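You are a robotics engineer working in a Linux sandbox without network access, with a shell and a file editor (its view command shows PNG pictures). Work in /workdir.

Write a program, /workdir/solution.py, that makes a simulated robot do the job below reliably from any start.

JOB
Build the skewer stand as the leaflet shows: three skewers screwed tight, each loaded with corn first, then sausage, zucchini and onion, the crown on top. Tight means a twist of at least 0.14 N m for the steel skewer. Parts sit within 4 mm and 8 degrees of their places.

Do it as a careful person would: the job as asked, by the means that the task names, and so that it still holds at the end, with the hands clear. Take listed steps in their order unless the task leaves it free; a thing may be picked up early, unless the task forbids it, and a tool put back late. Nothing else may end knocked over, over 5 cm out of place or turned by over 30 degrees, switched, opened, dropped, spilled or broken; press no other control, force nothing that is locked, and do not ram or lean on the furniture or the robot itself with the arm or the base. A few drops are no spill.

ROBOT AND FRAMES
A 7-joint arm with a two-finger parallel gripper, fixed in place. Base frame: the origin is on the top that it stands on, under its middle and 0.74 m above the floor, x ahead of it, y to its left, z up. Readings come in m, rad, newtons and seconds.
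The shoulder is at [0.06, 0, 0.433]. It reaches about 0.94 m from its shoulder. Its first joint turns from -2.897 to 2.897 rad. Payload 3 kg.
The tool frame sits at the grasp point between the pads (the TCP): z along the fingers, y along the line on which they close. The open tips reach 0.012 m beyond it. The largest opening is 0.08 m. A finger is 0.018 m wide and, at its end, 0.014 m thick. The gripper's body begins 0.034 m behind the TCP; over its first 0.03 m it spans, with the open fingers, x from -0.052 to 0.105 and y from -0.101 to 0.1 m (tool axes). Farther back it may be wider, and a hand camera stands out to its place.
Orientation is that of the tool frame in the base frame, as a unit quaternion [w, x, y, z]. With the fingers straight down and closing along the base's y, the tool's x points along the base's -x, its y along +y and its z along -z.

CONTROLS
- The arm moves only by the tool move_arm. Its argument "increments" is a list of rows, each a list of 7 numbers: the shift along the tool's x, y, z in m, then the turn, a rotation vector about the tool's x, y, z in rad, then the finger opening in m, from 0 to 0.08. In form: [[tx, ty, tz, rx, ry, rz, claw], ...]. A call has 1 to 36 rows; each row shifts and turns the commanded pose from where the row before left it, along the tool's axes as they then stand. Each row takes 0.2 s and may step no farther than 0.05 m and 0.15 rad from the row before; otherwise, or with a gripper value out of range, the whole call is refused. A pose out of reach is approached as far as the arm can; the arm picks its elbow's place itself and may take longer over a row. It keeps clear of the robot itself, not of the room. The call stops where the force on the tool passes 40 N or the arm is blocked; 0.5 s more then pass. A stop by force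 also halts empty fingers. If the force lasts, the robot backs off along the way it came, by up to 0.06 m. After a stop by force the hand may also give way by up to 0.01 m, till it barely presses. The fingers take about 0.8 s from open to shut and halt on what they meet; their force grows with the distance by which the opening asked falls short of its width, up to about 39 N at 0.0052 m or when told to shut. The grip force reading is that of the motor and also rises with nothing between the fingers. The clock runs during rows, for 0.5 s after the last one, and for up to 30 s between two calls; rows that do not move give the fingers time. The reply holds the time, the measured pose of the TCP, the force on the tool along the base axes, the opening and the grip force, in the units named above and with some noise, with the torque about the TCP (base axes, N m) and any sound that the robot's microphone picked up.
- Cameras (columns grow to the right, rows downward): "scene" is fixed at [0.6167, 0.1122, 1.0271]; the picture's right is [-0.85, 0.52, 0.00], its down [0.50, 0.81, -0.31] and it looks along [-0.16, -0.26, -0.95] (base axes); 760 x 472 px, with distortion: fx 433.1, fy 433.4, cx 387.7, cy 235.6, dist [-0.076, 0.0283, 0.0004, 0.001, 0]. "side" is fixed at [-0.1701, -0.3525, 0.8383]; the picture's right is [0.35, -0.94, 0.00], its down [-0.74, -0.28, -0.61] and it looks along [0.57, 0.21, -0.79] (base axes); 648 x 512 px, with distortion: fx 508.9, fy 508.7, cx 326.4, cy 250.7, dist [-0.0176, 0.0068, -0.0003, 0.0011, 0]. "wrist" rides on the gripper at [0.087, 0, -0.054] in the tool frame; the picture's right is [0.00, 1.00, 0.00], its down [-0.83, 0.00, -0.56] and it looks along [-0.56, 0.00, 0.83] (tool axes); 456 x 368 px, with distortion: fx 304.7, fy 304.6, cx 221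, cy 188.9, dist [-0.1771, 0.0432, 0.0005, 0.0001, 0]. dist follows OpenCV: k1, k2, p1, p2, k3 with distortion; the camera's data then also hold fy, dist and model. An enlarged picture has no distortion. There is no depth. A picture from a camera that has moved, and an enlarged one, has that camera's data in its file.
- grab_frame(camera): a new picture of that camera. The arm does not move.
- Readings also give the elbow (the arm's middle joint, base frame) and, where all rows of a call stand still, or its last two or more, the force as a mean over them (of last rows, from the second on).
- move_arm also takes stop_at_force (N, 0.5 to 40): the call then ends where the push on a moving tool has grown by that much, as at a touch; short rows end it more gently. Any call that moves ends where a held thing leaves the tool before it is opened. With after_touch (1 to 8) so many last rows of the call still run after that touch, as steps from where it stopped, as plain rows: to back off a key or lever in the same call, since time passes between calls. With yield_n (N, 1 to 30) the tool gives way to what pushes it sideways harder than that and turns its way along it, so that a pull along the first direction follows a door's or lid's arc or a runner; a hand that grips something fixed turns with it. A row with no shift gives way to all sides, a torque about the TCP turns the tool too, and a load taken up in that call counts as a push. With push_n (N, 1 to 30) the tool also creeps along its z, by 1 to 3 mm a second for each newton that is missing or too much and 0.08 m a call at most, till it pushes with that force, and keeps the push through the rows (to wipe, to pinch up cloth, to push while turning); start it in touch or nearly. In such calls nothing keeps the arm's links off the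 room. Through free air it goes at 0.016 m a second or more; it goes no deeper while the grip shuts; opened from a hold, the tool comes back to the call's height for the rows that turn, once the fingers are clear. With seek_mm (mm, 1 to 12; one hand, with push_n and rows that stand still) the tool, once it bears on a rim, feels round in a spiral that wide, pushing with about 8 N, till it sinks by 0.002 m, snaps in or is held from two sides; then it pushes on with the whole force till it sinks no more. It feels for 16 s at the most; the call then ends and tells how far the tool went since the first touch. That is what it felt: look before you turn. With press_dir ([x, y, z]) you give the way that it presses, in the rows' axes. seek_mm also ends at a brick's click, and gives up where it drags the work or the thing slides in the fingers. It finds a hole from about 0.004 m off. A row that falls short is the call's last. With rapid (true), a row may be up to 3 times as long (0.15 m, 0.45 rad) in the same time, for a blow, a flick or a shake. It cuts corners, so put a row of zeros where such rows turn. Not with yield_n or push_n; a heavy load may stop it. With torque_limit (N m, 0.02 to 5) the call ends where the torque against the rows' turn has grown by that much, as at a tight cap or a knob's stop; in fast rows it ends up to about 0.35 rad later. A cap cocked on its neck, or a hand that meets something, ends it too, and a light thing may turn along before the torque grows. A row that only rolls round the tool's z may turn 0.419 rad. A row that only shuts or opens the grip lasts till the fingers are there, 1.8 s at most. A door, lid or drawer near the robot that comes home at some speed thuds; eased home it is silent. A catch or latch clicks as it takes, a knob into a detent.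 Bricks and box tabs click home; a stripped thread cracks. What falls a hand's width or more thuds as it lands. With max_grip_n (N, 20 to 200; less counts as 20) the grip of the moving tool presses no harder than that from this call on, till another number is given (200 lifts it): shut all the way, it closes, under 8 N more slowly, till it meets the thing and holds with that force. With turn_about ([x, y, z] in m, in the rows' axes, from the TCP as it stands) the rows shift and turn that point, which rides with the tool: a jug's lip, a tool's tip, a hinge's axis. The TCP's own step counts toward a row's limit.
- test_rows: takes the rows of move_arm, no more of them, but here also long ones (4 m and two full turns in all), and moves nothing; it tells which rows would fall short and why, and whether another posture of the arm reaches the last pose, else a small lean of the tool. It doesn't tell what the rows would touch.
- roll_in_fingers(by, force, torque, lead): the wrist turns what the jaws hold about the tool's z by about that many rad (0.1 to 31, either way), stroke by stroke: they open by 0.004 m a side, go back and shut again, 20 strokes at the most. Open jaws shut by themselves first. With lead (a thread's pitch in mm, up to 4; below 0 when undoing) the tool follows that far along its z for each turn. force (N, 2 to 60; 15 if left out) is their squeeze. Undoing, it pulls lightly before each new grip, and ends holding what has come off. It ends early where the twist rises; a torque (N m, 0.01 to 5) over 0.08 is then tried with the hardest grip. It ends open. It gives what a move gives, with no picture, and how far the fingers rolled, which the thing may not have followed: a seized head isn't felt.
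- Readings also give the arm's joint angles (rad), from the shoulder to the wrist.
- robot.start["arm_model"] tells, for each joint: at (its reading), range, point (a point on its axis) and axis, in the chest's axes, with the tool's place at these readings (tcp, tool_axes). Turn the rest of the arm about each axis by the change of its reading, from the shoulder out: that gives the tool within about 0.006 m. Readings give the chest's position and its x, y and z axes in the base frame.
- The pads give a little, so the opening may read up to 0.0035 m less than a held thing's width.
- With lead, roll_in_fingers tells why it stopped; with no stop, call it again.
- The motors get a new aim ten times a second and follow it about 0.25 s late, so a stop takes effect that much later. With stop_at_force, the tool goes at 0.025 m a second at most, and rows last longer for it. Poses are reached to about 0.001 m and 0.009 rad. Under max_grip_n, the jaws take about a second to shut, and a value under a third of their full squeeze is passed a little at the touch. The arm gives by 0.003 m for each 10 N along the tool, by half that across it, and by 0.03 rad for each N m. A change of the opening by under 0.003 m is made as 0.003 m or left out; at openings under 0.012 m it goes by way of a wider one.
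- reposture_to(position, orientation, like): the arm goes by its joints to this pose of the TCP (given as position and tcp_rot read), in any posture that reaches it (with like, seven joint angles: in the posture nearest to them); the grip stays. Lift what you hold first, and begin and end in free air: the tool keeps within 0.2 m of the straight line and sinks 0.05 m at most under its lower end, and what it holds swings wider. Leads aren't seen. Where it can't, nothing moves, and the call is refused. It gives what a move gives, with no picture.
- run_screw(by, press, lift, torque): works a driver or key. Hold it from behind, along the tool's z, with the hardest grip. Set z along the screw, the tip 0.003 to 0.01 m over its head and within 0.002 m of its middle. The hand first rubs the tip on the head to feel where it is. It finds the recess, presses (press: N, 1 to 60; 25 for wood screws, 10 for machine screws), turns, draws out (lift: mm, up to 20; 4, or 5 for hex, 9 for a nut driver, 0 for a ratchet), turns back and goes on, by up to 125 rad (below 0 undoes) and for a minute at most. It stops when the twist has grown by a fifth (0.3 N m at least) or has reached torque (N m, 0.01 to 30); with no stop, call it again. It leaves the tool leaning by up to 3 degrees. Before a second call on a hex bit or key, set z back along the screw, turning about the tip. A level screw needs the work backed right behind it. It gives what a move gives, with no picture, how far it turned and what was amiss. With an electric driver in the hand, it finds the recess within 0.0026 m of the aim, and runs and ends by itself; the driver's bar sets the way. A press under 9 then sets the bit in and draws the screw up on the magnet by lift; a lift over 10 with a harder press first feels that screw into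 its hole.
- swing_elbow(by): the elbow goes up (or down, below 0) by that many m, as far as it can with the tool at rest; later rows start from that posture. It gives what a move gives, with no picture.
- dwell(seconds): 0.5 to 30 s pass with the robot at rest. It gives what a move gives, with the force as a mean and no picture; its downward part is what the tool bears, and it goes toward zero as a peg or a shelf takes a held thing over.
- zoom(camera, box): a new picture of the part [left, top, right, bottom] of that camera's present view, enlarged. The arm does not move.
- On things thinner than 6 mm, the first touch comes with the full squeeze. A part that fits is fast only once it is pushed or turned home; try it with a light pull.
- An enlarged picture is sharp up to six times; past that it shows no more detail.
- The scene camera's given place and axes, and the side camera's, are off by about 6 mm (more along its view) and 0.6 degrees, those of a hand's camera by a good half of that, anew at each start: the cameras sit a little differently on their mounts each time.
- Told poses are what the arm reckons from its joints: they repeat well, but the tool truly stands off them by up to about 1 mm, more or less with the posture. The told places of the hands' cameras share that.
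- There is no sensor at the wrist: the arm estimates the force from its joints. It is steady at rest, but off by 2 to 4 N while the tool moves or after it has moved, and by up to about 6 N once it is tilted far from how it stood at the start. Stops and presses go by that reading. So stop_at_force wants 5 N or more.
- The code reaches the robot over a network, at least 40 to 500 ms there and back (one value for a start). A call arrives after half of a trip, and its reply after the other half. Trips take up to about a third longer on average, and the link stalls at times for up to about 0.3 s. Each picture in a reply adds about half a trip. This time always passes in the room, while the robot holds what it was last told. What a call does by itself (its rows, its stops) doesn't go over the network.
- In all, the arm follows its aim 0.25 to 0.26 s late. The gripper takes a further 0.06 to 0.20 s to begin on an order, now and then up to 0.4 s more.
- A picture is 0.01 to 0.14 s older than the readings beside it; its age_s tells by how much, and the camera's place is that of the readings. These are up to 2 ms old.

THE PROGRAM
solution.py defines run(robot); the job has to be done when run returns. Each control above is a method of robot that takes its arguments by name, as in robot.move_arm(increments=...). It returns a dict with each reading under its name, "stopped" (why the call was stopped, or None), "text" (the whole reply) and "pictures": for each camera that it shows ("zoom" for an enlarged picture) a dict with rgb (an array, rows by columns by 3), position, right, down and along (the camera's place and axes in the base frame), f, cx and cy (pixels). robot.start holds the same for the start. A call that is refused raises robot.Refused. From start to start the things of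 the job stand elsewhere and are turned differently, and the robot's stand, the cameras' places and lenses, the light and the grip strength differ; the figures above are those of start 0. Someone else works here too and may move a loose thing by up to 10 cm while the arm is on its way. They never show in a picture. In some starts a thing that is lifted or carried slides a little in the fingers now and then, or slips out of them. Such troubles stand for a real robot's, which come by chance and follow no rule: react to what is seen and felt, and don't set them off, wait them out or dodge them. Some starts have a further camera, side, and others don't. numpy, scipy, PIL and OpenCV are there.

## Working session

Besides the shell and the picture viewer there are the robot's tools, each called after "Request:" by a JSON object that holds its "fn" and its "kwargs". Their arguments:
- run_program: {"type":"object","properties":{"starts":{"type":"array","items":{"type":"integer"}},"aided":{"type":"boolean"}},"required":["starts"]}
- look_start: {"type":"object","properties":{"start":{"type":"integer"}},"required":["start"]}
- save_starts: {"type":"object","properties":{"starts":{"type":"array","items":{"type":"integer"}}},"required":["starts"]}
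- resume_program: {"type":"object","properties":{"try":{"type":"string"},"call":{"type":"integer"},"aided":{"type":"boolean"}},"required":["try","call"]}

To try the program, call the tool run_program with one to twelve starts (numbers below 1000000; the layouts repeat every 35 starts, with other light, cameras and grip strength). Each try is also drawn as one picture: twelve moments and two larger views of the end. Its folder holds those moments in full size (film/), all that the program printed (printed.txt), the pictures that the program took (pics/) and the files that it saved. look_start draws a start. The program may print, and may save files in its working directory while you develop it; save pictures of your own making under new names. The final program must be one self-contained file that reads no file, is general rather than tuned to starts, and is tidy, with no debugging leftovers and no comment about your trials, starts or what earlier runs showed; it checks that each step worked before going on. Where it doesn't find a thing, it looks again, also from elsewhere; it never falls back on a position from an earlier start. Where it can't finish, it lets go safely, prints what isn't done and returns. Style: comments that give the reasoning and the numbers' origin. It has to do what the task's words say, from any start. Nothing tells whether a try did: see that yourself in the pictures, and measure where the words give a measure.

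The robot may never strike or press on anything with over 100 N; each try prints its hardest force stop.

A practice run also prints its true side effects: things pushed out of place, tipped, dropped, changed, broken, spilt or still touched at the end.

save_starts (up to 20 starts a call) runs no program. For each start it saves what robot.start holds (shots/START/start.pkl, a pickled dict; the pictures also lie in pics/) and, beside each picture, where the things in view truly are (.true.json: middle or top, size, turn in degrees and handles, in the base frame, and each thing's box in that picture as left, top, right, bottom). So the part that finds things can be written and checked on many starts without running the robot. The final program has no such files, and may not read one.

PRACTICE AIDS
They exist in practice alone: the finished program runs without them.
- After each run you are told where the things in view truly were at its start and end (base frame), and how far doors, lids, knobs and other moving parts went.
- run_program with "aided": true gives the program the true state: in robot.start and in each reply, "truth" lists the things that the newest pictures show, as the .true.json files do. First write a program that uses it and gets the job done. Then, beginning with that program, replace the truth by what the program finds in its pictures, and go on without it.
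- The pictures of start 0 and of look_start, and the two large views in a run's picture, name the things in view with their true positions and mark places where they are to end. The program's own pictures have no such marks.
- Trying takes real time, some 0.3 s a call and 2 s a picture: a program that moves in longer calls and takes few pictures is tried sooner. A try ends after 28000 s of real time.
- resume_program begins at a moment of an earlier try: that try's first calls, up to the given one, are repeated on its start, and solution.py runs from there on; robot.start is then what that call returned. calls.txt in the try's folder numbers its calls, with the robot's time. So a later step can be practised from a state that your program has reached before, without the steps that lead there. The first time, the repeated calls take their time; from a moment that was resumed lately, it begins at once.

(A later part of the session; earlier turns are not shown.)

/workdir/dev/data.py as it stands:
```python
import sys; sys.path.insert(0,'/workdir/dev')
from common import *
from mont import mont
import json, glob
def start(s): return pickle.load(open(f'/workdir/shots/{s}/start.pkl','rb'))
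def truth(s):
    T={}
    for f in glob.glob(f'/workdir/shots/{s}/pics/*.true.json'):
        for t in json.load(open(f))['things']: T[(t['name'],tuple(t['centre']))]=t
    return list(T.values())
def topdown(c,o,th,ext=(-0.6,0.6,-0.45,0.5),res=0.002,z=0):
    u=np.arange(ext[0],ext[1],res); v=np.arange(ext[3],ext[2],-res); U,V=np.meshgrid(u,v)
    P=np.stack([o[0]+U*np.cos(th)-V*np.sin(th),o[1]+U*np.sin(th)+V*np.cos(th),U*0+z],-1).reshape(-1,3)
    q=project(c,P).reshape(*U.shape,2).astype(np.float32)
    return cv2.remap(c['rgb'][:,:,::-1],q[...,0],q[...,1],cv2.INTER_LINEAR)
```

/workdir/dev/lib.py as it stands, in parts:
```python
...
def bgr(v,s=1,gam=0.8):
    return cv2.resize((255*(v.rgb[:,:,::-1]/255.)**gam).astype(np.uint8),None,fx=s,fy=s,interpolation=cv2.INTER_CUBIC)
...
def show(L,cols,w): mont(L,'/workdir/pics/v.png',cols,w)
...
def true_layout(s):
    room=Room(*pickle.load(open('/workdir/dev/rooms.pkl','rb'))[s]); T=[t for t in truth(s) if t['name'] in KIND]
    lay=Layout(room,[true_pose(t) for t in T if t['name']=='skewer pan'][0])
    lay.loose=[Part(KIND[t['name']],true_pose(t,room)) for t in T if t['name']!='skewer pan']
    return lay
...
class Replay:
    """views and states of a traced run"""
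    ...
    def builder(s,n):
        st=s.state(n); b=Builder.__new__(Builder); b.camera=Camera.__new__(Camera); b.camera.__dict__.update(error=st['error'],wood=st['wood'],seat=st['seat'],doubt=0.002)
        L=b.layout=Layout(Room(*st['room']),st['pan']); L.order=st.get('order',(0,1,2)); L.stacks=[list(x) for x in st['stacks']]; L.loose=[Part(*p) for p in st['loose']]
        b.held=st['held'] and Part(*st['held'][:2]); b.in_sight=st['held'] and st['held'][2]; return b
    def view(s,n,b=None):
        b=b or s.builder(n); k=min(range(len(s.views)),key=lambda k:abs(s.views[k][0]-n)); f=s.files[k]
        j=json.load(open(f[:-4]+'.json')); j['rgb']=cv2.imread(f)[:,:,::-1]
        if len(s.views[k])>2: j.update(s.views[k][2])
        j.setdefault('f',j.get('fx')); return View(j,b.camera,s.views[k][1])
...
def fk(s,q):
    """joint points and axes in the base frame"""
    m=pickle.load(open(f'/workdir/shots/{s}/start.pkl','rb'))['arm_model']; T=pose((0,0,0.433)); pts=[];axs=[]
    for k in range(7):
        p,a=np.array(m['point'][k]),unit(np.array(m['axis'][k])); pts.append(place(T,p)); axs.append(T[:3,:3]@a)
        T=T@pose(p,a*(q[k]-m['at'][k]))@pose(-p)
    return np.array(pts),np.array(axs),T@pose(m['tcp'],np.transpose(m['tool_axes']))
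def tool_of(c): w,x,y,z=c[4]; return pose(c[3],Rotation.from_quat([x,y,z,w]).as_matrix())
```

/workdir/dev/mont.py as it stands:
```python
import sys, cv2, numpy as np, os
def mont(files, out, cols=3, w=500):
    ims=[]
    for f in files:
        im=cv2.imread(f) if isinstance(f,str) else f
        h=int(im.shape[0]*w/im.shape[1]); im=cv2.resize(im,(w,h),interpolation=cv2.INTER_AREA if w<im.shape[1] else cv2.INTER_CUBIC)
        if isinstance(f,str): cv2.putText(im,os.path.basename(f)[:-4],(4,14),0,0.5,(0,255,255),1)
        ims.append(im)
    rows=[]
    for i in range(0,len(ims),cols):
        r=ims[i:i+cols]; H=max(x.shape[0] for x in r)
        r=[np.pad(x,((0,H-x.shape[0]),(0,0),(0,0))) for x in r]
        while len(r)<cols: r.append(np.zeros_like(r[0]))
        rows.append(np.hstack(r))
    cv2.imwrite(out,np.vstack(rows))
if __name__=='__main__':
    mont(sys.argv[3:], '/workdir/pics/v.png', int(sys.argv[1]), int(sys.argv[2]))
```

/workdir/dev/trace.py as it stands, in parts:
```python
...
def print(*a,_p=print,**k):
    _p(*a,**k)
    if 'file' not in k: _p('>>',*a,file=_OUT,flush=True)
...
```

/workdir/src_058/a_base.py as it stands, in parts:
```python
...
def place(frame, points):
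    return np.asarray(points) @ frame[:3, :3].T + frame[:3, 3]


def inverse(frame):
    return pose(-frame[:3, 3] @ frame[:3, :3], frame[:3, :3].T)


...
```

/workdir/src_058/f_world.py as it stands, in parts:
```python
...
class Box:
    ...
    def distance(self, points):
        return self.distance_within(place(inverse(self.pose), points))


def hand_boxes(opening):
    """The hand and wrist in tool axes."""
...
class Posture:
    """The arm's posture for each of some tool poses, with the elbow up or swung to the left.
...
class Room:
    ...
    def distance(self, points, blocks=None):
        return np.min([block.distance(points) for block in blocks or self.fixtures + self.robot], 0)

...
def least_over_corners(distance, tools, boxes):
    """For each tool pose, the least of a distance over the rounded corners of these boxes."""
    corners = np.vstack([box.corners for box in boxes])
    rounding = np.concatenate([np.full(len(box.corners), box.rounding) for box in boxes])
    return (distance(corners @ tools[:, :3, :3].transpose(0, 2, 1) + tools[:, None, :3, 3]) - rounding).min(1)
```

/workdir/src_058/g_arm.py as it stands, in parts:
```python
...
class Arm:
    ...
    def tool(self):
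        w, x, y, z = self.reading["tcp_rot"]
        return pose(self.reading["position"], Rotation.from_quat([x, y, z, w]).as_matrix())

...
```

```bash
cd /workdir && cat > dev/t83.py <<'E'
from lib import *
R=Replay('058_start59')
for n in (737,752,774,789,804):
    b=R.builder(n); L=b.layout; c=[c for c in R.calls if c[0]==n][0]; tool=tool_of(c); q=c[5]
    print(n,'tool',tool[:3,3],'z axis',tool[:3,2],'q',np.round(q,2),'F',c[6],'T',c[7],'open',c[8])
    room=L.room; TL=true_layout(24)
    for nm,rm in (('est',room),('true',TL.room)):
        print('  ',nm,'fixtures',[ (least_over_corners(f.distance,tool[None],hand_boxes(c[8]))[0]*1e3).round() for f in rm.fixtures[:5]+rm.robot+[rm.board]],'head',[(least_over_corners(rm.headroom,tool[None],[bx])[0]*1e3).round() for bx in hand_boxes(c[8])])
    pts,axs,T=fk(24,q)
    print('   joints room',place(inverse(room.corner),pts).round(3).tolist())
    P=Posture(tool[None]); print('   balls',((room.distance(P.balls[0],room.fixtures)-P.radii)*1e3).round(), P.wrist_bend)
    print('   part room',place(inverse(room.corner),tool[:3,3]), [(p.kind,place(inverse(room.corner),p.spot).round(3)) for p in L.loose])
b=R.builder(736); show([bgr(R.view(n,b),1.5) for n in (734,736,749,751)],2,684)
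E
cd dev && OMP_NUM_THREADS=1 python3 t83.py; grep -n "" ../runs/058_start59/calls.txt | sed -n 733,740p | cut -c1-250
```

```text
737 tool [ 0.374  -0.3525  0.0241] z axis [-0.4807 -0.4801 -0.7338] q [-0.7   0.81  0.03  2.11 -1.26  0.82 -0.29] F [-1.6, -0.8, -1.1] T [0.07, -0.04, -0.34] open 0.0645
   est fixtures [np.float64(191.0), np.float64(179.0), np.float64(190.0), np.float64(13.0), np.float64(13.0), np.float64(209.0), np.float64(285.0), np.float64(1.0)] head [np.float64(30.0), np.float64(13.0), np.float64(81.0), np.float64(116.0), np.float64(72.0), np.float64(76.0), np.float64(79.0), np.float64(84.0), np.float64(9.0), np.float64(25.0), np.float64(1.0), np.float64(16.0)]
   true fixtures [np.float64(179.0), np.float64(179.0), np.float64(189.0), np.float64(12.0), np.float64(12.0), np.float64(209.0), np.float64(285.0), np.float64(0.0)] head [np.float64(31.0), np.float64(13.0), np.float64(81.0), np.float64(115.0), np.float64(72.0), np.float64(76.0), np.float64(79.0), np.float64(84.0), np.float64(9.0), np.float64(25.0), np.float64(0.0), np.float64(16.0)]
   joints room [[0.59, 0.673, 0.433], [0.59, 0.673, 0.433], [0.441, 0.498, 0.65], [0.406, 0.453, 0.59], [0.31, 0.322, 0.233], [0.31, 0.322, 0.233], [0.284, 0.312, 0.097]]
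   balls [179. 209. 239. 226. 256. 286. 260. 298. 324. 239. 239. 239. 239. 239. 239. 254. 263. 275. 347.] [0.7653]
   part room [0.2363 0.3595 0.0241] [('onion', array([0.234, 0.361, 0.   ])), ('crown', array([0.437, 0.631, 0.   ])), ('onion', array([0.109, 0.165, 0.   ])), ('crown', array([0.133, 0.156, 0.   ])), ('zucchini', array([0.394, 0.637, 0.   ])), ('skewer', array([0.464, 0.46 , 0.   ])), ('skewer', array([0.386, 0.629, 0.   ]))]
752 tool [ 0.3751 -0.3523  0.0244] z axis [-0.3995 -0.3981 -0.8258] q [-0.83  0.78  0.1   2.14 -1.29  0.7  -0.34] F [-0.4, -0.1, 0.4] T [-0.1, -0.12, -0.31] open 0.0645
   est fixtures [np.float64(211.0), np.float64(176.0), np.float64(181.0), np.float64(13.0), np.float64(13.0), np.float64(210.0), np.float64(285.0), np.float64(0.0)] head [np.float64(36.0), np.float64(24.0), np.float64(85.0), np.float64(116.0), np.float64(87.0), np.float64(89.0), np.float64(89.0), np.float64(98.0), np.float64(10.0), np.float64(28.0), np.float64(0.0), np.float64(19.0)]
   true fixtures [np.float64(199.0), np.float64(175.0), np.float64(179.0), np.float64(12.0), np.float64(12.0), np.float64(210.0), np.float64(285.0), np.float64(0.0)] head [np.float64(36.0), np.float64(24.0), np.float64(85.0), np.float64(114.0), np.float64(87.0), np.float64(89.0), np.float64(89.0), np.float64(98.0), np.float64(10.0), np.float64(28.0), np.float64(0.0), np.float64(19.0)]
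   joints room [[0.59, 0.673, 0.433], [0.59, 0.673, 0.433], [0.424, 0.523, 0.657], [0.386, 0.478, 0.599], [0.291, 0.344, 0.242], [0.291, 0.344, 0.242], [0.276, 0.318, 0.107]]
   balls [171. 202. 233. 218. 249. 280. 246. 285. 324. 233. 233. 233. 233. 233. 233. 240. 249. 268. 343.] [0.6033]
   part room [0.2365 0.3584 0.0244] [('onion', array([0.234, 0.362, 0.   ])), ('crown', array([0.437, 0.631, 0.   ])), ('onion', array([0.109, 0.165, 0.   ])), ('crown', array([0.133, 0.156, 0.   ])), ('zucchini', array([0.394, 0.637, 0.   ])), ('skewer', array([0.464, 0.46 , 0.   ])), ('skewer', array([0.386, 0.629, 0.   ])), ('onion', array([0.233, 0.335, 0.009]))]
774 tool [ 0.3743 -0.3526  0.0241] z axis [-0.4836 -0.4814 -0.731 ] q [-0.67  0.81  0.    2.11 -1.24  0.8  -0.3 ] F [0.4, 0.6, -0.6] T [0.01, -0.05, -0.31] open 0.0645
   est fixtures [np.float64(190.0), np.float64(179.0), np.float64(190.0), np.float64(13.0), np.float64(13.0), np.float64(210.0), np.float64(285.0), np.float64(1.0)] head [np.float64(30.0), np.float64(13.0), np.float64(81.0), np.float64(116.0), np.float64(72.0), np.float64(76.0), np.float64(79.0), np.float64(83.0), np.float64(9.0), np.float64(25.0), np.float64(1.0), np.float64(16.0)]
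   true fixtures [np.float64(178.0), np.float64(179.0), np.float64(189.0), np.float64(12.0), np.float64(12.0), np.float64(210.0), np.float64(285.0), np.float64(0.0)] head [np.float64(30.0), np.float64(13.0), np.float64(81.0), np.float64(115.0), np.float64(72.0), np.float64(76.0), np.float64(79.0), np.float64(83.0), np.float64(9.0), np.float64(25.0), np.float64(0.0), np.float64(16.0)]
   joints room [[0.59, 0.673, 0.433], [0.59, 0.673, 0.433], [0.446, 0.493, 0.65], [0.411, 0.449, 0.59], [0.311, 0.321, 0.233], [0.311, 0.321, 0.233], [0.285, 0.311, 0.097]]
   balls [179. 209. 239. 226. 256. 286. 260. 298. 323. 239. 239. 239. 239. 239. 239. 254. 263. 275. 346.] [0.7705]
   part room [0.2362 0.3592 0.0241] [('onion', array([0.234, 0.361, 0.   ])), ('crown', array([0.437, 0.631, 0.   ])), ('onion', array([0.109, 0.165, 0.   ])), ('crown', array([0.133, 0.156, 0.   ])), ('zucchini', array([0.394, 0.637, 0.   ])), ('skewer', array([0.464, 0.46 , 0.   ])), ('skewer', array([0.386, 0.629, 0.   ]))]
789 tool [ 0.3742 -0.3525  0.0242] z axis [-0.4022 -0.3962 -0.8254] q [-0.81  0.78  0.07  2.15 -1.27  0.69 -0.35] F [0.2, 0.3, 2.3] T [-0.14, 0.03, -0.36] open 0.0645
   est fixtures [np.float64(211.0), np.float64(175.0), np.float64(180.0), np.float64(13.0), np.float64(13.0), np.float64(209.0), np.float64(285.0), np.float64(0.0)] head [np.float64(36.0), np.float64(24.0), np.float64(85.0), np.float64(116.0), np.float64(86.0), np.float64(88.0), np.float64(89.0), np.float64(98.0), np.float64(9.0), np.float64(28.0), np.float64(0.0), np.float64(19.0)]
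   true fixtures [np.float64(199.0), np.float64(174.0), np.float64(179.0), np.float64(11.0), np.float64(11.0), np.float64(209.0), np.float64(285.0), np.float64(0.0)] head [np.float64(36.0), np.float64(24.0), np.float64(85.0), np.float64(114.0), np.float64(86.0), np.float64(88.0), np.float64(89.0), np.float64(98.0), np.float64(9.0), np.float64(28.0), np.float64(0.0), np.float64(19.0)]
   joints room [[0.59, 0.673, 0.433], [0.59, 0.673, 0.433], [0.428, 0.519, 0.657], [0.39, 0.474, 0.599], [0.292, 0.345, 0.242], [0.292, 0.345, 0.242], [0.276, 0.318, 0.107]]
   balls [171. 202. 233. 218. 249. 280. 246. 285. 324. 233. 233. 233. 233. 233. 233. 240. 249. 267. 342.] [0.6048]
   part room [0.2363 0.3593 0.0242] [('onion', array([0.234, 0.361, 0.   ])), ('crown', array([0.437, 0.631, 0.   ])), ('onion', array([0.109, 0.165, 0.   ])), ('crown', array([0.133, 0.156, 0.   ])), ('zucchini', array([0.394, 0.637, 0.   ])), ('skewer', array([0.464, 0.46 , 0.   ])), ('skewer', array([0.386, 0.629, 0.   ])), ('onion', array([0.23 , 0.335, 0.009]))]
804 tool [ 0.3748 -0.3525  0.0243] z axis [-0.3996 -0.3949 -0.8273] q [-0.9   0.79  0.16  2.14 -1.32  0.74 -0.33] F [0.6, 0.1, -1.8] T [-0.25, 0.14, -0.31] open 0.0646
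   est fixtures [np.float64(211.0), np.float64(175.0), np.float64(180.0), np.float64(13.0), np.float64(13.0), np.float64(210.0), np.float64(285.0), np.float64(0.0)] head [np.float64(36.0), np.float64(24.0), np.float64(85.0), np.float64(116.0), np.float64(87.0), np.float64(89.0), np.float64(89.0), np.float64(98.0), np.float64(9.0), np.float64(28.0), np.float64(0.0), np.float64(19.0)]
   true fixtures [np.float64(199.0), np.float64(174.0), np.float64(179.0), np.float64(11.0), np.float64(11.0), np.float64(210.0), np.float64(285.0), np.float64(0.0)] head [np.float64(37.0), np.float64(24.0), np.float64(85.0), np.float64(114.0), np.float64(87.0), np.float64(89.0), np.float64(89.0), np.float64(98.0), np.float64(9.0), np.float64(28.0), np.float64(0.0), np.float64(19.0)]
   joints room [[0.59, 0.673, 0.433], [0.59, 0.673, 0.433], [0.413, 0.534, 0.655], [0.376, 0.488, 0.597], [0.289, 0.344, 0.242], [0.289, 0.344, 0.242], [0.276, 0.318, 0.107]]
   balls [171. 202. 233. 218. 249. 280. 246. 285. 324. 233. 233. 233. 233. 233. 233. 240. 249. 267. 342.] [0.6013]
   part room [0.2363 0.3587 0.0243] [('onion', array([0.234, 0.362, 0.   ])), ('crown', array([0.437, 0.631, 0.   ])), ('onion', array([0.109, 0.165, 0.   ])), ('crown', array([0.133, 0.156, 0.   ])), ('zucchini', array([0.394, 0.637, 0.   ])), ('skewer', array([0.464, 0.46 , 0.   ])), ('skewer', array([0.386, 0.629, 0.   ]))]
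733:733 1304.7 s move_arm
734:734 1304.9 s grab_frame
735:735 1308.0 s move_arm
736:736 1308.2 s grab_frame
737:737 1311.0 s move_arm
738:738 1313.7 s move_arm
739:739 1316.4 s move_arm
740:740 1317.6 s move_arm
```

View /workdir/pics/v.png

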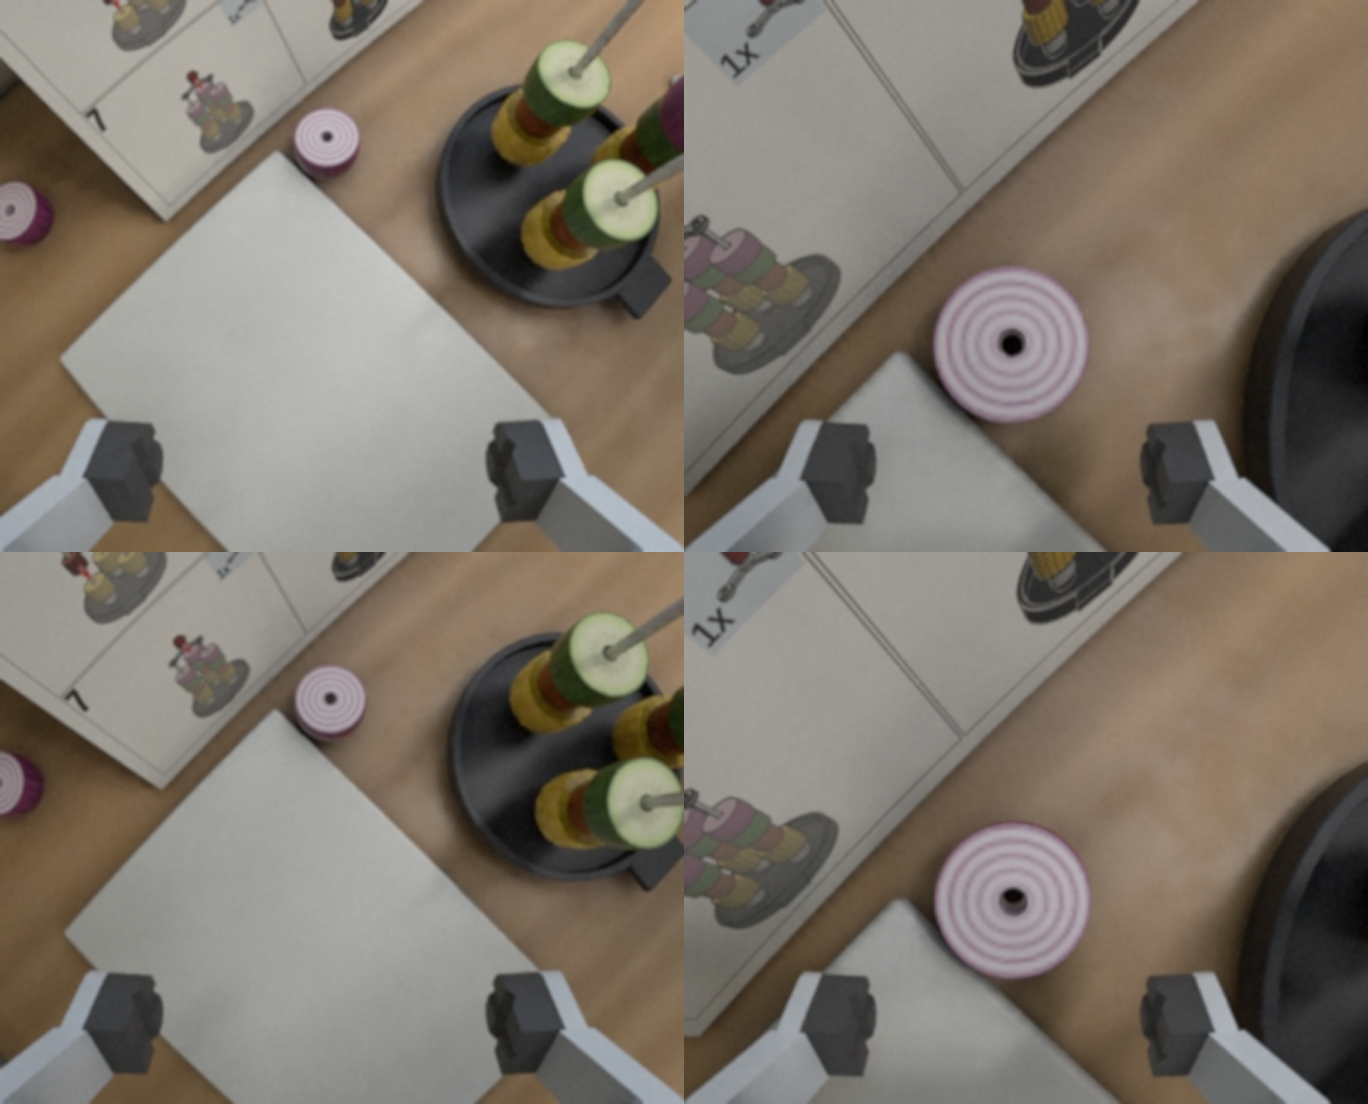

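View /workdir/runs/058_start59/film/10_1404s.png

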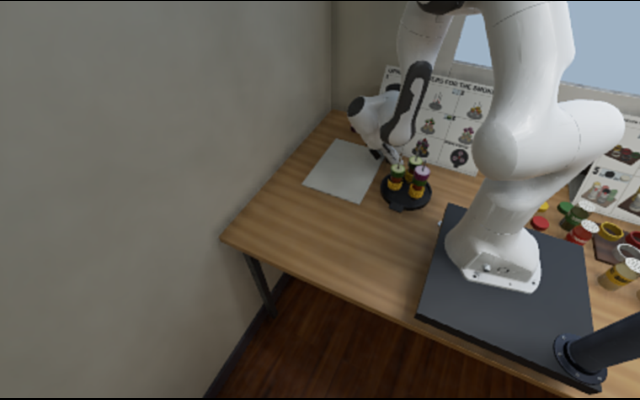

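```bash
cd /workdir && cat src/c_room.py src/e_spot.py src/e_tshapes.py; cat dev/sub.py
```

```text
# ---------------------------------------------------------------------------- the room

def plan_of(views, cell):
    """A plan of the table's plane: each cell has the tones of the view most nearly above."""
    points = plan_grid((0.3, 0.0), 0.95, cell, 0.0)
    nearest = np.full(points.shape[:2], np.inf)
    layers = np.zeros((3, *nearest.shape), np.float32)
    for view in views:
        tones = view.tones(points)
        distance = np.where(tones.seen, apart(points, view.eye), np.inf)
        layers = np.where(distance < nearest, tones[:3], layers)
        nearest = np.minimum(nearest, distance)
    return points, Tones(*layers, np.isfinite(nearest))


def wood_colour(views):
    """Warmth and pinkness of the table: of all bright colours near the robot, the commonest."""
    points, plan = plan_of(views, 0.01)
    near = plan.seen & (apart(points, (0, 0)) < 0.6)
    near &= plan.bright > np.percentile(plan.bright[near], 80) - 0.7
    near &= plan.warm > np.percentile(plan.warm[near], 35)
    return views[0].camera.wood + [np.median(plan.warm[near]), np.median(plan.pink[near])]


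# The table stands in a corner. Its own axes start there: x along the side wall, y along the
# back wall. The leaflet, an A3 card, leans towards the back wall on a narrower prop.
TABLE_DEPTH = 0.795
LEAFLET_FROM, LEAFLET_TO, LEAFLET_FOOT = 0.238, 0.661, 0.19
LEAFLET_LEAN, LEAFLET_TOP, OVERHANG = np.radians(30), 0.264, 0.06
LEAFLET = np.array([(LEAFLET_FOOT - height * np.tan(LEAFLET_LEAN), side, height) for side, height in (
    (LEAFLET_FROM, 0), (LEAFLET_TO, 0), (LEAFLET_TO, LEAFLET_TOP), (LEAFLET_FROM, LEAFLET_TOP))])
BOARD_HEIGHT = 0.009
BOARD = np.array([[0.207, 0.112, -0.01], [0.498, 0.33, BOARD_HEIGHT]])  # the cutting board
WORK_WIDTH = 0.92  # beyond it stand the jars and the leaflet of another job
BORDERS = [  # where the wood ends at something pale, with the wood on the left
    ((0.05, 0, 0), (TABLE_DEPTH - 0.02, 0, 0)),
    ((LEAFLET_FOOT, LEAFLET_TO, 0), (LEAFLET_FOOT, LEAFLET_FROM, 0)),
    ((-0.005, 0.95, 0), (-0.005, 0.02, 0)),
]


def find_corner(views):
    """The pose of the table's corner, from a search of all places and headings."""
    cell = 0.01
    points, plan = plan_of(views, cell)
    wood = np.where(plan.seen, ramp(plan.warm, -0.4, -0.15) - 0.5, 0).astype(np.float32)
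    wood[plan.warm > 0.55] = 0  # floor and cupboards are browner still and tell nothing
    best_score, best = -np.inf, None
    for angle in np.radians(np.arange(0, 360, 2)):
        pattern = np.zeros((201, 201), np.float32)
        for (start, end), step in product(BORDERS, (-4, -3, -2, -1, 1, 2, 3, 4)):
            inward = level(heading(np.subtract(end, start)) + TURN / 4)
            strip = place(pose(turn=angle * UP), line(start, end, cell) + step * cell * inward)
            column, row, _ = np.round(strip / cell).astype(int).T + 100
            pattern[row, column] = np.sign(step)
        score = cv2.filter2D(wood, -1, pattern, borderType=cv2.BORDER_CONSTANT)
        if score.max() > best_score:
            best_score, best = score.max(), pose(points.reshape(-1, 3)[score.argmax()], angle * UP)
    return best


def corner_shape(eye):
    """The foot of the side wall and of the leaflet: the two that the hand comes close to."""
    return np.vstack([straight_edge(start, end, COOLER, 0.006) for start, end in BORDERS[:2]])


def leaflet_shape(eye):
    a, b, c, d = LEAFLET
    return np.vstack([straight_edge(a, b, WARMER, 0.008), straight_edge(b, c, DARKER, 0.004),
                      straight_edge(c, d, ANY, 0.008), straight_edge(d, a, DARKER, 0.004)])


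def board_shape(eye):
    corners = Box(*BOARD).corners[[1, 5, 7, 3, 1]]
    return np.vstack([straight_edge(start, end, WARMER, 0.006) for start, end in zip(corners, corners[1:])])


def find_room(views):
    """Leaflet and board stand square to the walls, but not always in the same place."""
    corner = fit(corner_shape, find_corner(views), views, (0.01, 0.01, 0, 0, 0, 0.025), 0.03, slack=0.002).pose
    leaflet = fit(leaflet_shape, corner, views, (0.005, 0.025, 0, 0, 0, 0.005), 0.06, slack=0.002).pose
    board = fit(board_shape, corner, views, (0.012, 0.012, 0, 0, 0, 0.005), 0.03, slack=0.002).pose
    return Room(corner, leaflet, board)


# ---------------------------------------------------------------------------- the parts

# Every part's own axes start at the middle of its underside, with z up.
PAN_RADIUS, PAN_HEIGHT = 0.0848, 0.0193
HANDLE_END, HANDLE_SIDE = 0.1074, 0.022
HANDLE_UNDERSIDE, HANDLE_TOP = 0.015, 0.018
STUD_CIRCLE, STUD_TOP = 0.042, 0.025
FOOT_RADIUS, FOOT_HEIGHT = 0.0135, 0.018
ROD_RADIUS, SKEWER_LENGTH = 0.003, 0.156
HOLE_RADIUS = 0.004
RING_RADIUS, RING_HEIGHT = 0.0105, 0.004  # the crown's three rings
KNOB_RADIUS, KNOB_TOP = 0.011, 0.034

# face: radius of the cut face; warm and pink: the range of that face's colour, from near and far.
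Food = namedtuple("Food", "radius height face warm pink")
FOODS = {  # in the leaflet's order
    "corn": Food(0.023, 0.028, 0.0212, (0.45, 1.5), (-1.5, -0.55)),
    "sausage": Food(0.016, 0.026, 0.016, (-0.1, 0.1), (0.3, 0.4)),
    "zucchini": Food(0.0215, 0.022, 0.0211, (-0.38, -0.25), (-0.19, -0.11)),
    "onion": Food(0.023, 0.024, 0.0217, (-0.6, -0.45), (0.22, 0.3)),
}
Sighting = namedtuple("Sighting", "score pose")
CELL = 0.0015


def ring_mean(layer, inner, outer, cell=CELL):
    """For each cell of a plan, the layer's mean over a ring round it."""
    distance = apart(plan_grid((0, 0), np.ceil(outer / cell) * cell, cell, 0), (0, 0))
    kernel = ramp(distance, outer + cell / 2, outer - cell / 2)
    kernel *= ramp(distance, inner - cell / 2, inner + cell / 2) if inner else 1
    return cv2.filter2D(layer.astype(np.float32), -1, kernel / kernel.sum(), borderType=cv2.BORDER_CONSTANT)


def summits(score, points, least, spacing, cell=CELL):
    """The places where a score peaks above least, best first."""
    size = 2 * int(spacing / cell) + 1
    score = score.astype(np.float32)
    tops = (score >= cv2.dilate(score, np.ones((size, size)))) & (score > least)
    return sorted(zip(score[tops], points[tops]), key=lambda top: -top[0])


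def likeness(tones, food):
    """How well tones fit a food's cut face: 1 within its range, and falling off outside."""
    warm, pink = tones.warm - tones.warm.clip(*food.warm), tones.pink - tones.pink.clip(*food.pink)
    return tones.seen * np.exp(-0.5 * ((warm / 0.19) ** 2 + (pink / 0.115) ** 2))


def steel(tones):
    """Bare steel mirrors the ceiling: it is far cooler than wood, and not dark."""
    return tones.seen * ramp(tones.warm, -0.25, -0.45)


def spot_food(view, kind, centre, half):
    """Slices lying flat: a disc of the cut face's colour with a dark hole, which lids lack."""
    food = FOODS[kind]
    inner = 0.014 if kind == "corn" else 0.006  # corn has a pale core
    points = plan_grid(centre, half, CELL, food.height + BOARD_HEIGHT / 2)
    tones = view.tones(points)
    hole = ring_mean(tones.bright, 0.006, 0.009) - ring_mean(tones.bright, 0, 0.003)
    score = ring_mean(likeness(tones, food), inner, food.radius - 0.004) * hole.clip(0, 1)
    found = []
    for _, point in summits(score, points, 0.08, 0.012):
        # Edges and print pass that test on average; a slice passes it on all eight sides.
        rim = view.tones(circle(0.0075, 0, 32, point))
        ring = view.tones(circle((inner + food.radius - 0.004) / 2, 0, 32, point))
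        depth = rim.bright.reshape(8, -1).mean(1).min() - view.tones(circle(0.002, 0, 8, point)).bright.mean()
        sides = np.sort(likeness(ring, food).reshape(8, -1).mean(1))
        value = rim.seen.all() * ramp(depth, 0.03, 0.25) * (sides.mean() + sides[1]) / 2
        found.append(Sighting(value, pose(point - (food.height + BOARD_HEIGHT / 2) * UP)))
    return found


def spot_skewers(view, centre, half):
    """Standing skewers: the foot's top is a small cool disc with warmer things all round."""
    points = plan_grid(centre, half, CELL, FOOT_HEIGHT)
    tones = view.tones(points)
    step = ring_mean(tones.warm, 0.016, 0.021) - ring_mean(tones.warm, 0.005, 0.012)
    score = ring_mean(steel(tones), 0.005, 0.012) * ramp(step, 0.1, 0.7)
    score *= ramp(ring_mean(steel(tones), 0.017, 0.022), 0.5, 0.15)
    score *= ramp(ring_mean(tones.pink, 0.005, 0.012), 0.4, 0.25) * (ring_mean(tones.seen, 0, 0.018) > 0.9)
    return [Sighting(value, pose(point - FOOT_HEIGHT * UP))
            for value, point in summits(score, points, 0.2, 0.015)]


def spot_crown(view, centre, half):
    """A red knob with three steel arms round it."""
    points = plan_grid(centre, half, CELL, 0.03)
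    tones = view.tones(points)
    red = tones.seen * ramp(tones.pink, 0.25, 0.6)
    found = []
    for _, point in summits(ring_mean(red, 0, 0.007) - ring_mean(red, 0.016, 0.022), points, 0.3, 0.015):
        angles = np.radians(np.arange(0, 360, 3))
        spokes = level(angles)[:, None] * np.linspace(0.018, 0.036, 8)[:, None] + [*point[:2], 0.004]
        around = view.tones(spokes)
        arms = (steel(around) + 0.4 * ~around.seen).mean(1).reshape(3, -1).mean(0)
        contrast = arms - np.roll(arms, len(arms) // 2)
        contrast = contrast + np.roll(contrast, 1) + np.roll(contrast, -1)
        if contrast.max() / 3 > 0.2:
            found.append(Sighting(contrast.max() / 3, pose([*point[:2], 0], angles[contrast.argmax()] * UP)))
    return found


def spot_pan(view, centre, half):
    """A large dark, colourless disc; x points along its handle."""
    cell = 0.003
    points = plan_grid(centre, half, cell, PAN_HEIGHT)
    tones = view.tones(points)
    if not tones.seen.any():
        return []
    usual = np.percentile(tones.bright[tones.seen], 75)

    def iron(tones):
        return steel(tones) * ramp(tones.bright, usual - 0.3, usual - 0.6)

    score = ring_mean(iron(tones), 0.068, 0.082, cell) - ring_mean(iron(tones), 0.089, 0.103, cell)
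    found = []
    for value, point in summits(score, points, 0.45, 0.05, cell):
        angles = np.radians(np.arange(0, 360, 2))
        tab = np.array(list(product(np.linspace(0.09, 0.104, 4), np.linspace(-0.018, 0.018, 9), [-0.003])))
        handle = iron(view.tones(np.array([place(pose(point, a * UP), tab) for a in angles]))).mean(1)
        found.append(Sighting(value * handle.max(), pose(point - PAN_HEIGHT * UP, angles[handle.argmax()] * UP)))
    return found


def spot(view, kind, centre, half, least=0.3):
    """Parts of a kind that the view shows in a square round a place, best first."""
    special = {"pan": spot_pan, "skewer": spot_skewers, "crown": spot_crown}
    found = special[kind](view, centre, half) if kind in special else spot_food(view, kind, centre, half)
    return sorted((one for one in found if one.score >= least), key=lambda one: -one.score)


def pan_shape(eye):
    """The dark pan's outline against the table: its rim and the handle that is flush with it."""
    contrast = np.add(BRIGHTER, 0.5 * np.array(WARMER))

    def beside_handle(low, high):
        return lambda outward, points: facing(eye, low, high)(outward, points) & (outward[:, 0] < 0.95)

    edges = [round_edge(PAN_RADIUS, PAN_HEIGHT, contrast, count=120, keep=beside_handle(-1, 0)),
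             round_edge(PAN_RADIUS, 0.0, contrast, count=120, keep=beside_handle(0.1, 1))]
    for start, end in (((0.087, -HANDLE_SIDE), (HANDLE_END - 0.003, -HANDLE_SIDE)),
                       ((HANDLE_END - 0.003, HANDLE_SIDE), (0.087, HANDLE_SIDE)),
                       ((HANDLE_END, -0.016), (HANDLE_END, 0.016))):
        along = np.subtract(end, start)
        side_in_sight = (eye[:2] - start) @ [along[1], -along[0]] > 0
        height = HANDLE_UNDERSIDE if side_in_sight else HANDLE_TOP
        edges.append(straight_edge((*start, height), (*end, height), contrast, 0.001 if along[0] else 0.004))
    return np.vstack(edges)


def drum(eye, radius, low, high, contrast, waist=None):
    """The outline of an upright cylinder, which may bulge to a waist, and the rim of its top."""
    waist = waist or radius
    spread = np.arccos(min(waist / np.linalg.norm(eye[:2]), 1))
    right, left = (waist * level(heading(eye) + side * spread) for side in (1, -1))
    a, b = (low + share * (high - low) for share in (0.25, 0.75))
    return np.vstack([round_edge(radius, high, contrast, count=36, keep=facing(eye, -1, 0)),
                      round_edge(radius, high, ANY, count=36, keep=facing(eye, 0, 1)),
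                      round_edge(radius, low, contrast, count=36, keep=facing(eye, 0.15, 1)),
                      straight_edge(right + a * UP, right + b * UP, contrast, 0.004),
                      straight_edge(left + b * UP, left + a * UP, contrast, 0.004)])


def slice_shape(food):
    def shape(eye):
        return np.vstack([round_edge(HOLE_RADIUS, food.height, BRIGHTER, count=30),
                          drum(eye, food.face, 0.0, food.height, ANY, food.radius)])
    return shape


def skewer_shape(eye):
    """Only the top of the foot shows well: its side and the rod mirror the table."""
    return round_edge(FOOT_RADIUS, FOOT_HEIGHT, ANY)


def crown_shape(eye):
    edges = [drum(eye, KNOB_RADIUS, 0.012, KNOB_TOP, ANY)]
    for ring in circle(STUD_CIRCLE, 0, 3):
        edges += [round_edge(HOLE_RADIUS, RING_HEIGHT, ANY, ring, 16),
                  round_edge(RING_RADIUS, RING_HEIGHT, ANY, ring, 24, lambda outward, _: outward @ unit(ring) > -0.8)]
    return np.vstack(edges)


SHAPES = {"skewer": skewer_shape, "crown": crown_shape, **{kind: slice_shape(food) for kind, food in FOODS.items()}}
def sub(p,*pairs):
    p='/workdir/'+p; s=open(p).read()
    for a,b in zip(pairs[::2],pairs[1::2]):
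        if isinstance(a,tuple):
            i=s.index(a[0]); j=s.index(a[1],i) if a[1] else len(s); s=s[:i]+b+s[j:]
        else:
            assert a in s,(p,a); s=s.replace(a,b)
    open(p,'w').write(s)
```

```bash
cd /workdir && cat src/b_view.py src/d_fit.py
```

```text
# ---------------------------------------------------------------------------- pictures

class Camera:
    """What all pictures of the hand camera share: its true seat and its colour cast."""

    def __init__(self, start):
        model = start["arm_model"]
        tool = pose(start["position"], np.transpose(model["tool_axes"]))
        self.seat = inverse(tool) @ self.told_pose(start["pictures"]["wrist"])
        self.error = np.eye(4)
        self.doubt = 0.005  # how far the told place may be off until it is calibrated
        self.wood = np.zeros(2)

    @staticmethod
    def told_pose(picture):
        axes = np.stack([picture[name] for name in ("right", "down", "along")], 1)
        return pose(picture["position"], Rotation.from_matrix(axes).as_matrix())


class View:
    """One picture of the hand camera, read by points in the base frame."""

    def __init__(self, picture, camera, opening):
        self.camera, self.opening = camera, opening
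        self.told = camera.told_pose(picture)
        self.tool = self.told @ inverse(camera.seat)
        self.focal = np.array([picture["f"], picture.get("fy", picture["f"])])
        self.middle = np.array([picture["cx"], picture["cy"]])
        self.distortion = picture.get("dist", (0, 0, 0, 0, 0))
        self.rgb = cv2.GaussianBlur(picture["rgb"].astype(np.float32), (0, 0), 0.7)
        self.open = np.ones(self.rgb.shape[:2], np.uint8)
        self.open[:2], self.open[-2:], self.open[:, :2], self.open[:, -2:] = 0, 0, 0, 0
        for side in (-1, 1):
            self.hide(place(self.tool, self.finger(side)))

    def finger(self, side):
        """Corners round a finger, in tool axes, grown by the doubt in the camera's seat."""
        grow, inner = self.camera.doubt, self.opening / 2
        return [(x * (0.011 + grow), side * (inner + y), z)
                for x in (-1, 1)
                for y, z in ((-grow, 0.013 + grow), (0.016 + grow, 0.013 + grow),
                             (-grow, -0.03), (0.03 + grow, -0.03))]

    def hide(self, corners):
        """Leave out the part of the picture that a near body with these corners covers."""
        hull = cv2.convexHull(np.round(self.pixels(corners)).astype(np.int32))
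        cv2.fillConvexPoly(self.open, hull, 0)

    @property
    def pose(self):
        return self.told @ self.camera.error

    @property
    def eye(self):
        return self.pose[:3, 3]

    def footprint(self):
        """Middle and half the side of a square that holds what the view shows of the table."""
        axis = self.pose[:3, 2]
        reach = self.eye[2] / max(-axis[2], 0.6)
        return self.eye + reach * axis, min(0.9 * reach, 0.45)

    def pixels(self, points, error=None):
        frame = self.pose if error is None else self.told @ error
        local = (np.asarray(points) - frame[:3, 3]) @ frame[:3, :3]
        flat = local[..., :2] / np.maximum(local[..., 2:], 1e-4)
        # The lens model holds only inside the picture: keep what lies far out, far out.
        x, y = flat[..., 0].clip(-3, 3), flat[..., 1].clip(-3, 3)
        k1, k2, p1, p2, k3 = self.distortion
        r2 = np.minimum(x * x + y * y, 1.6)
        gain = 1 + r2 * (k1 + r2 * (k2 + r2 * k3))
        bent = np.stack([x * gain + 2 * p1 * x * y + p2 * (r2 + 2 * x * x),
                         y * gain + 2 * p2 * x * y + p1 * (r2 + 2 * y * y)], -1)
        return bent * self.focal + self.middle

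    def read(self, pixels):
        """Colours at a grid of pixels, and whether each is in open view."""
        grid = np.atleast_2d(pixels.T).T.astype(np.float32).reshape(len(pixels), -1, 2)
        rgb = cv2.remap(self.rgb, grid, None, cv2.INTER_LINEAR, borderMode=cv2.BORDER_REPLICATE)
        seen = cv2.remap(self.open, grid, None, cv2.INTER_NEAREST) > 0
        return rgb.reshape(*pixels.shape[:-1], 3), seen.reshape(pixels.shape[:-1])

    def tones(self, points):
        """Brightness, warmth and pinkness at these points, and whether each is seen.

        All three are logarithms, so shadow changes only the first. Warmth (red over blue)
        and pinkness (red and blue over green) count from the table's wood, which takes out
        the colour cast of the light and the camera.
        """
        rgb, seen = self.read(self.pixels(points))
        red, green, blue = np.moveaxis(np.log(rgb + 4), -1, 0)
        return Tones((red + green + blue) / 3, red - blue - self.camera.wood[0],
                     red + blue - 2 * green - self.camera.wood[1], seen)


Tones = namedtuple("Tones", "bright warm pink seen")


def plan_grid(centre, half, cell, height):
    """Points of a level square, as rows by columns by 3."""
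    steps = np.arange(-half, half + cell / 2, cell)
    x, y = np.meshgrid(steps + centre[0], steps + centre[1])
    return np.stack([x, y, np.full_like(x, height)], -1)


# ---------------------------------------------------------------------------- fitting outlines

# A shape is a function of the eye's place (in the shape's axes) that lists the edges in sight.
# Walking along an edge, its inside is on the left. The contrast says how brightness, warmth
# and pinkness change from the inside out; ANY takes whatever change there is.
ANY, BRIGHTER, DARKER, WARMER, COOLER = (0, 0, 0), (1, 0, 0), (-1, 0, 0), (0, 1, 0), (0, -1, 0)
TONE_AXES = np.array([[1 / 3, 1 / 3, 1 / 3], [1, 0, -1], [1, -2, 1]])
CLEAR_EDGE = 0.12  # change over two pixels; grain alone stays under half of it
Fit = namedtuple("Fit", "pose support count")


def edge(points, along, contrast):
    return np.hstack([points, np.broadcast_to(along, np.shape(points)),
                      np.broadcast_to(contrast, np.shape(points))])


def straight_edge(start, end, contrast, step=0.002):
    return edge(line(start, end, step), np.subtract(end, start), contrast)


def round_edge(radius, height, contrast, centre=(0, 0, 0), count=48, keep=None):
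    """A level circle; keep picks its points by their outward directions and places."""
    outward, points = circle(1, 0, count), circle(radius, height, count, centre)
    edges = edge(points, np.cross(UP, outward), contrast)
    return edges if keep is None else edges[keep(outward, points)]


def facing(eye, low, high):
    """Picks the points of a circle by the cosine between their outward direction and the eye."""
    def keep(outward, points):
        sight = (eye - points) / np.linalg.norm(eye - points, axis=1, keepdims=True)
        cosine = (outward * sight).sum(1)
        return (cosine >= low) & (cosine <= high)
    return keep


class Probe:
    """Strength of the picture's edges across each point of a shape, as a view shows it."""

    def __init__(self, view, shape, frame, reach):
        edges = shape(place(inverse(frame), view.eye))
        body, along, contrast = edges[:, :3], edges[:, 3:6], edges[:, 6:]
        pixels = view.pixels(place(frame, body))
        tangent = view.pixels(place(frame, body + 1e-4 * along)) - pixels
        tangent /= np.linalg.norm(tangent, axis=1, keepdims=True) + 1e-12
        normal = tangent[:, ::-1] * [-1, 1]
        depth = np.linalg.norm(place(frame, body) - view.eye, axis=1)
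        self.scale = np.median(depth) / view.focal[0]  # m for each pixel
        self.half = int(np.clip(reach / self.scale, 3, 45))
        across = np.arange(-self.half - 1, self.half + 2)[None, :, None] * normal[:, None]
        strips = [view.read(pixels[:, None] + across + side * tangent[:, None]) for side in (-1.5, 0, 1.5)]
        rgb, seen = np.mean([strip[0] for strip in strips], 0), strips[1][1]
        slope = (rgb[:, 2:] - rgb[:, :-2]) / (rgb.mean(1, keepdims=True) + 8) @ TONE_AXES.T
        strength = np.where(contrast.any(1)[:, None], (slope * contrast[:, None]).sum(2),
                            np.linalg.norm(slope * [1, 0.7, 0.5], axis=2))
        strength *= seen[:, 2:] & seen[:, :-2]
        use = seen[:, self.half - 1:self.half + 4].all(1)
        self.strength, self.use = strength[use], use
        # How far each point moves across its edge, in pixels, as the shape's pose (six
        # numbers) and the camera's seat (six more) change.
        nudges = [pose(step[:3], step[3:]) for step in np.eye(6) * 1e-5]
        moved = [view.pixels(place(frame @ nudge, body)) for nudge in nudges]
        moved += [view.pixels(place(frame, body), view.camera.error @ nudge) for nudge in nudges]
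        self.gain = ((np.array(moved) - pixels) * normal).sum(2).T[use] / 1e-5

    def score(self, changes, blur):
        """For each trial change, how much edge there is within blur (m) of the moved points."""
        width = max(blur / self.scale, 0.5)
        near = cv2.dilate(self.strength.clip(0, 2.5 * CLEAR_EDGE), np.ones((1, 1 + 2 * int(width / 2))))
        near = cv2.GaussianBlur(near, (2 * int(width) + 3, 1), width / 2 + 0.3)
        near[:, [0, -1]] = 0
        index = np.round(changes @ self.gain.T).astype(int).clip(-self.half, self.half) + self.half
        return near[np.arange(len(near)), index].sum(1)

    def peaks(self):
        """Where the best edge lies for each point (m, outward), and whether it is a clear one."""
        strength, rows = self.strength, np.arange(len(self.strength))
        offset = np.arange(-self.half, self.half + 1)
        index = (strength * np.exp(-0.5 * (offset / self.half) ** 2))[:, 1:-1].argmax(1) + 1
        before, peak, after = (strength[rows, index + k] for k in (-1, 0, 1))
        fine = 0.5 * (after - before) / np.maximum(2 * peak - before - after, 1e-6)
        clear = (peak > CLEAR_EDGE / 2) & (peak >= before) & (peak >= after)
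        return (offset[index] + fine.clip(-0.5, 0.5)) * self.scale, clear * ramp(peak, 0, CLEAR_EDGE)


def fit(shape, guess, views, doubt, reach, seat_doubt=np.zeros(6), slack=0.0004):
    """Move a shape from its guessed pose till its edges lie on those in the views.

    doubt holds the spreads of the guess (shifts, then turns, in the shape's axes; 0 holds
    one fast) and reach how far its edges may be off. With seat_doubt the camera's seat is
    corrected too. slack is how far a real edge may lie from the ideal one.
    """
    camera, seat = views[0].camera, views[0].camera.error
    spread, change = np.r_[doubt, seat_doubt], np.zeros(12)

    def probes(within):
        camera.error = seat @ pose(change[6:9], change[9:])
        frame = guess @ pose(change[:3], change[3:6])
        found = (Probe(view, shape, frame, within) for view in views)
        return frame, [probe for probe in found if len(probe.gain) >= 8]

    # Textures hold many false edges, so random trials of the whole outline come first,
    # ever closer round the best so far.
    random = np.random.default_rng(0)
    for share in (1, 0.5, 0.25):
        seen = probes(reach * share)[1]
        trials = random.normal(size=(1500, 12)) * spread * share
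        trials[0] = 0
        score = sum((probe.score(trials, reach * share / 5) for probe in seen), np.zeros(len(trials)))
        change += trials[score.argmax()]
    # Then least squares. Errors along an outline are not independent: a view counts as a
    # dozen points, however many were read.
    for share in (4, 3, 2, 1.5, 1, 1):
        normal, right = np.eye(12), -change / np.maximum(spread, 1e-12)
        for probe in probes(max(2 * slack * share, 0.0))[1]:
            offset, clear = probe.peaks()
            limit = max(slack, probe.scale / 2)
            weight = clear / (1 + (offset / (limit * share)) ** 2) ** 2 * 12 / len(offset) / limit ** 2
            gain = probe.gain * probe.scale * spread
            normal, right = normal + gain.T * weight @ gain, right + gain.T * weight @ offset
        change += np.linalg.solve(normal, right) * spread
    frame, seen = probes(2 * slack)
    hits = [(clear > 0.5) & (abs(offset) < max(2 * slack, 1.2 * probe.scale))
            for probe in seen for offset, clear in [probe.peaks()]]
    hits = np.concatenate(hits + [np.zeros(0)])
    return Fit(frame, hits.mean() if len(hits) else 0.0, len(hits))


def likelier(near, wide):
    """A wide search always finds a few more edges in the background, so it has to win clearly."""
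    return wide if wide.support > near.support + 0.2 else near
```

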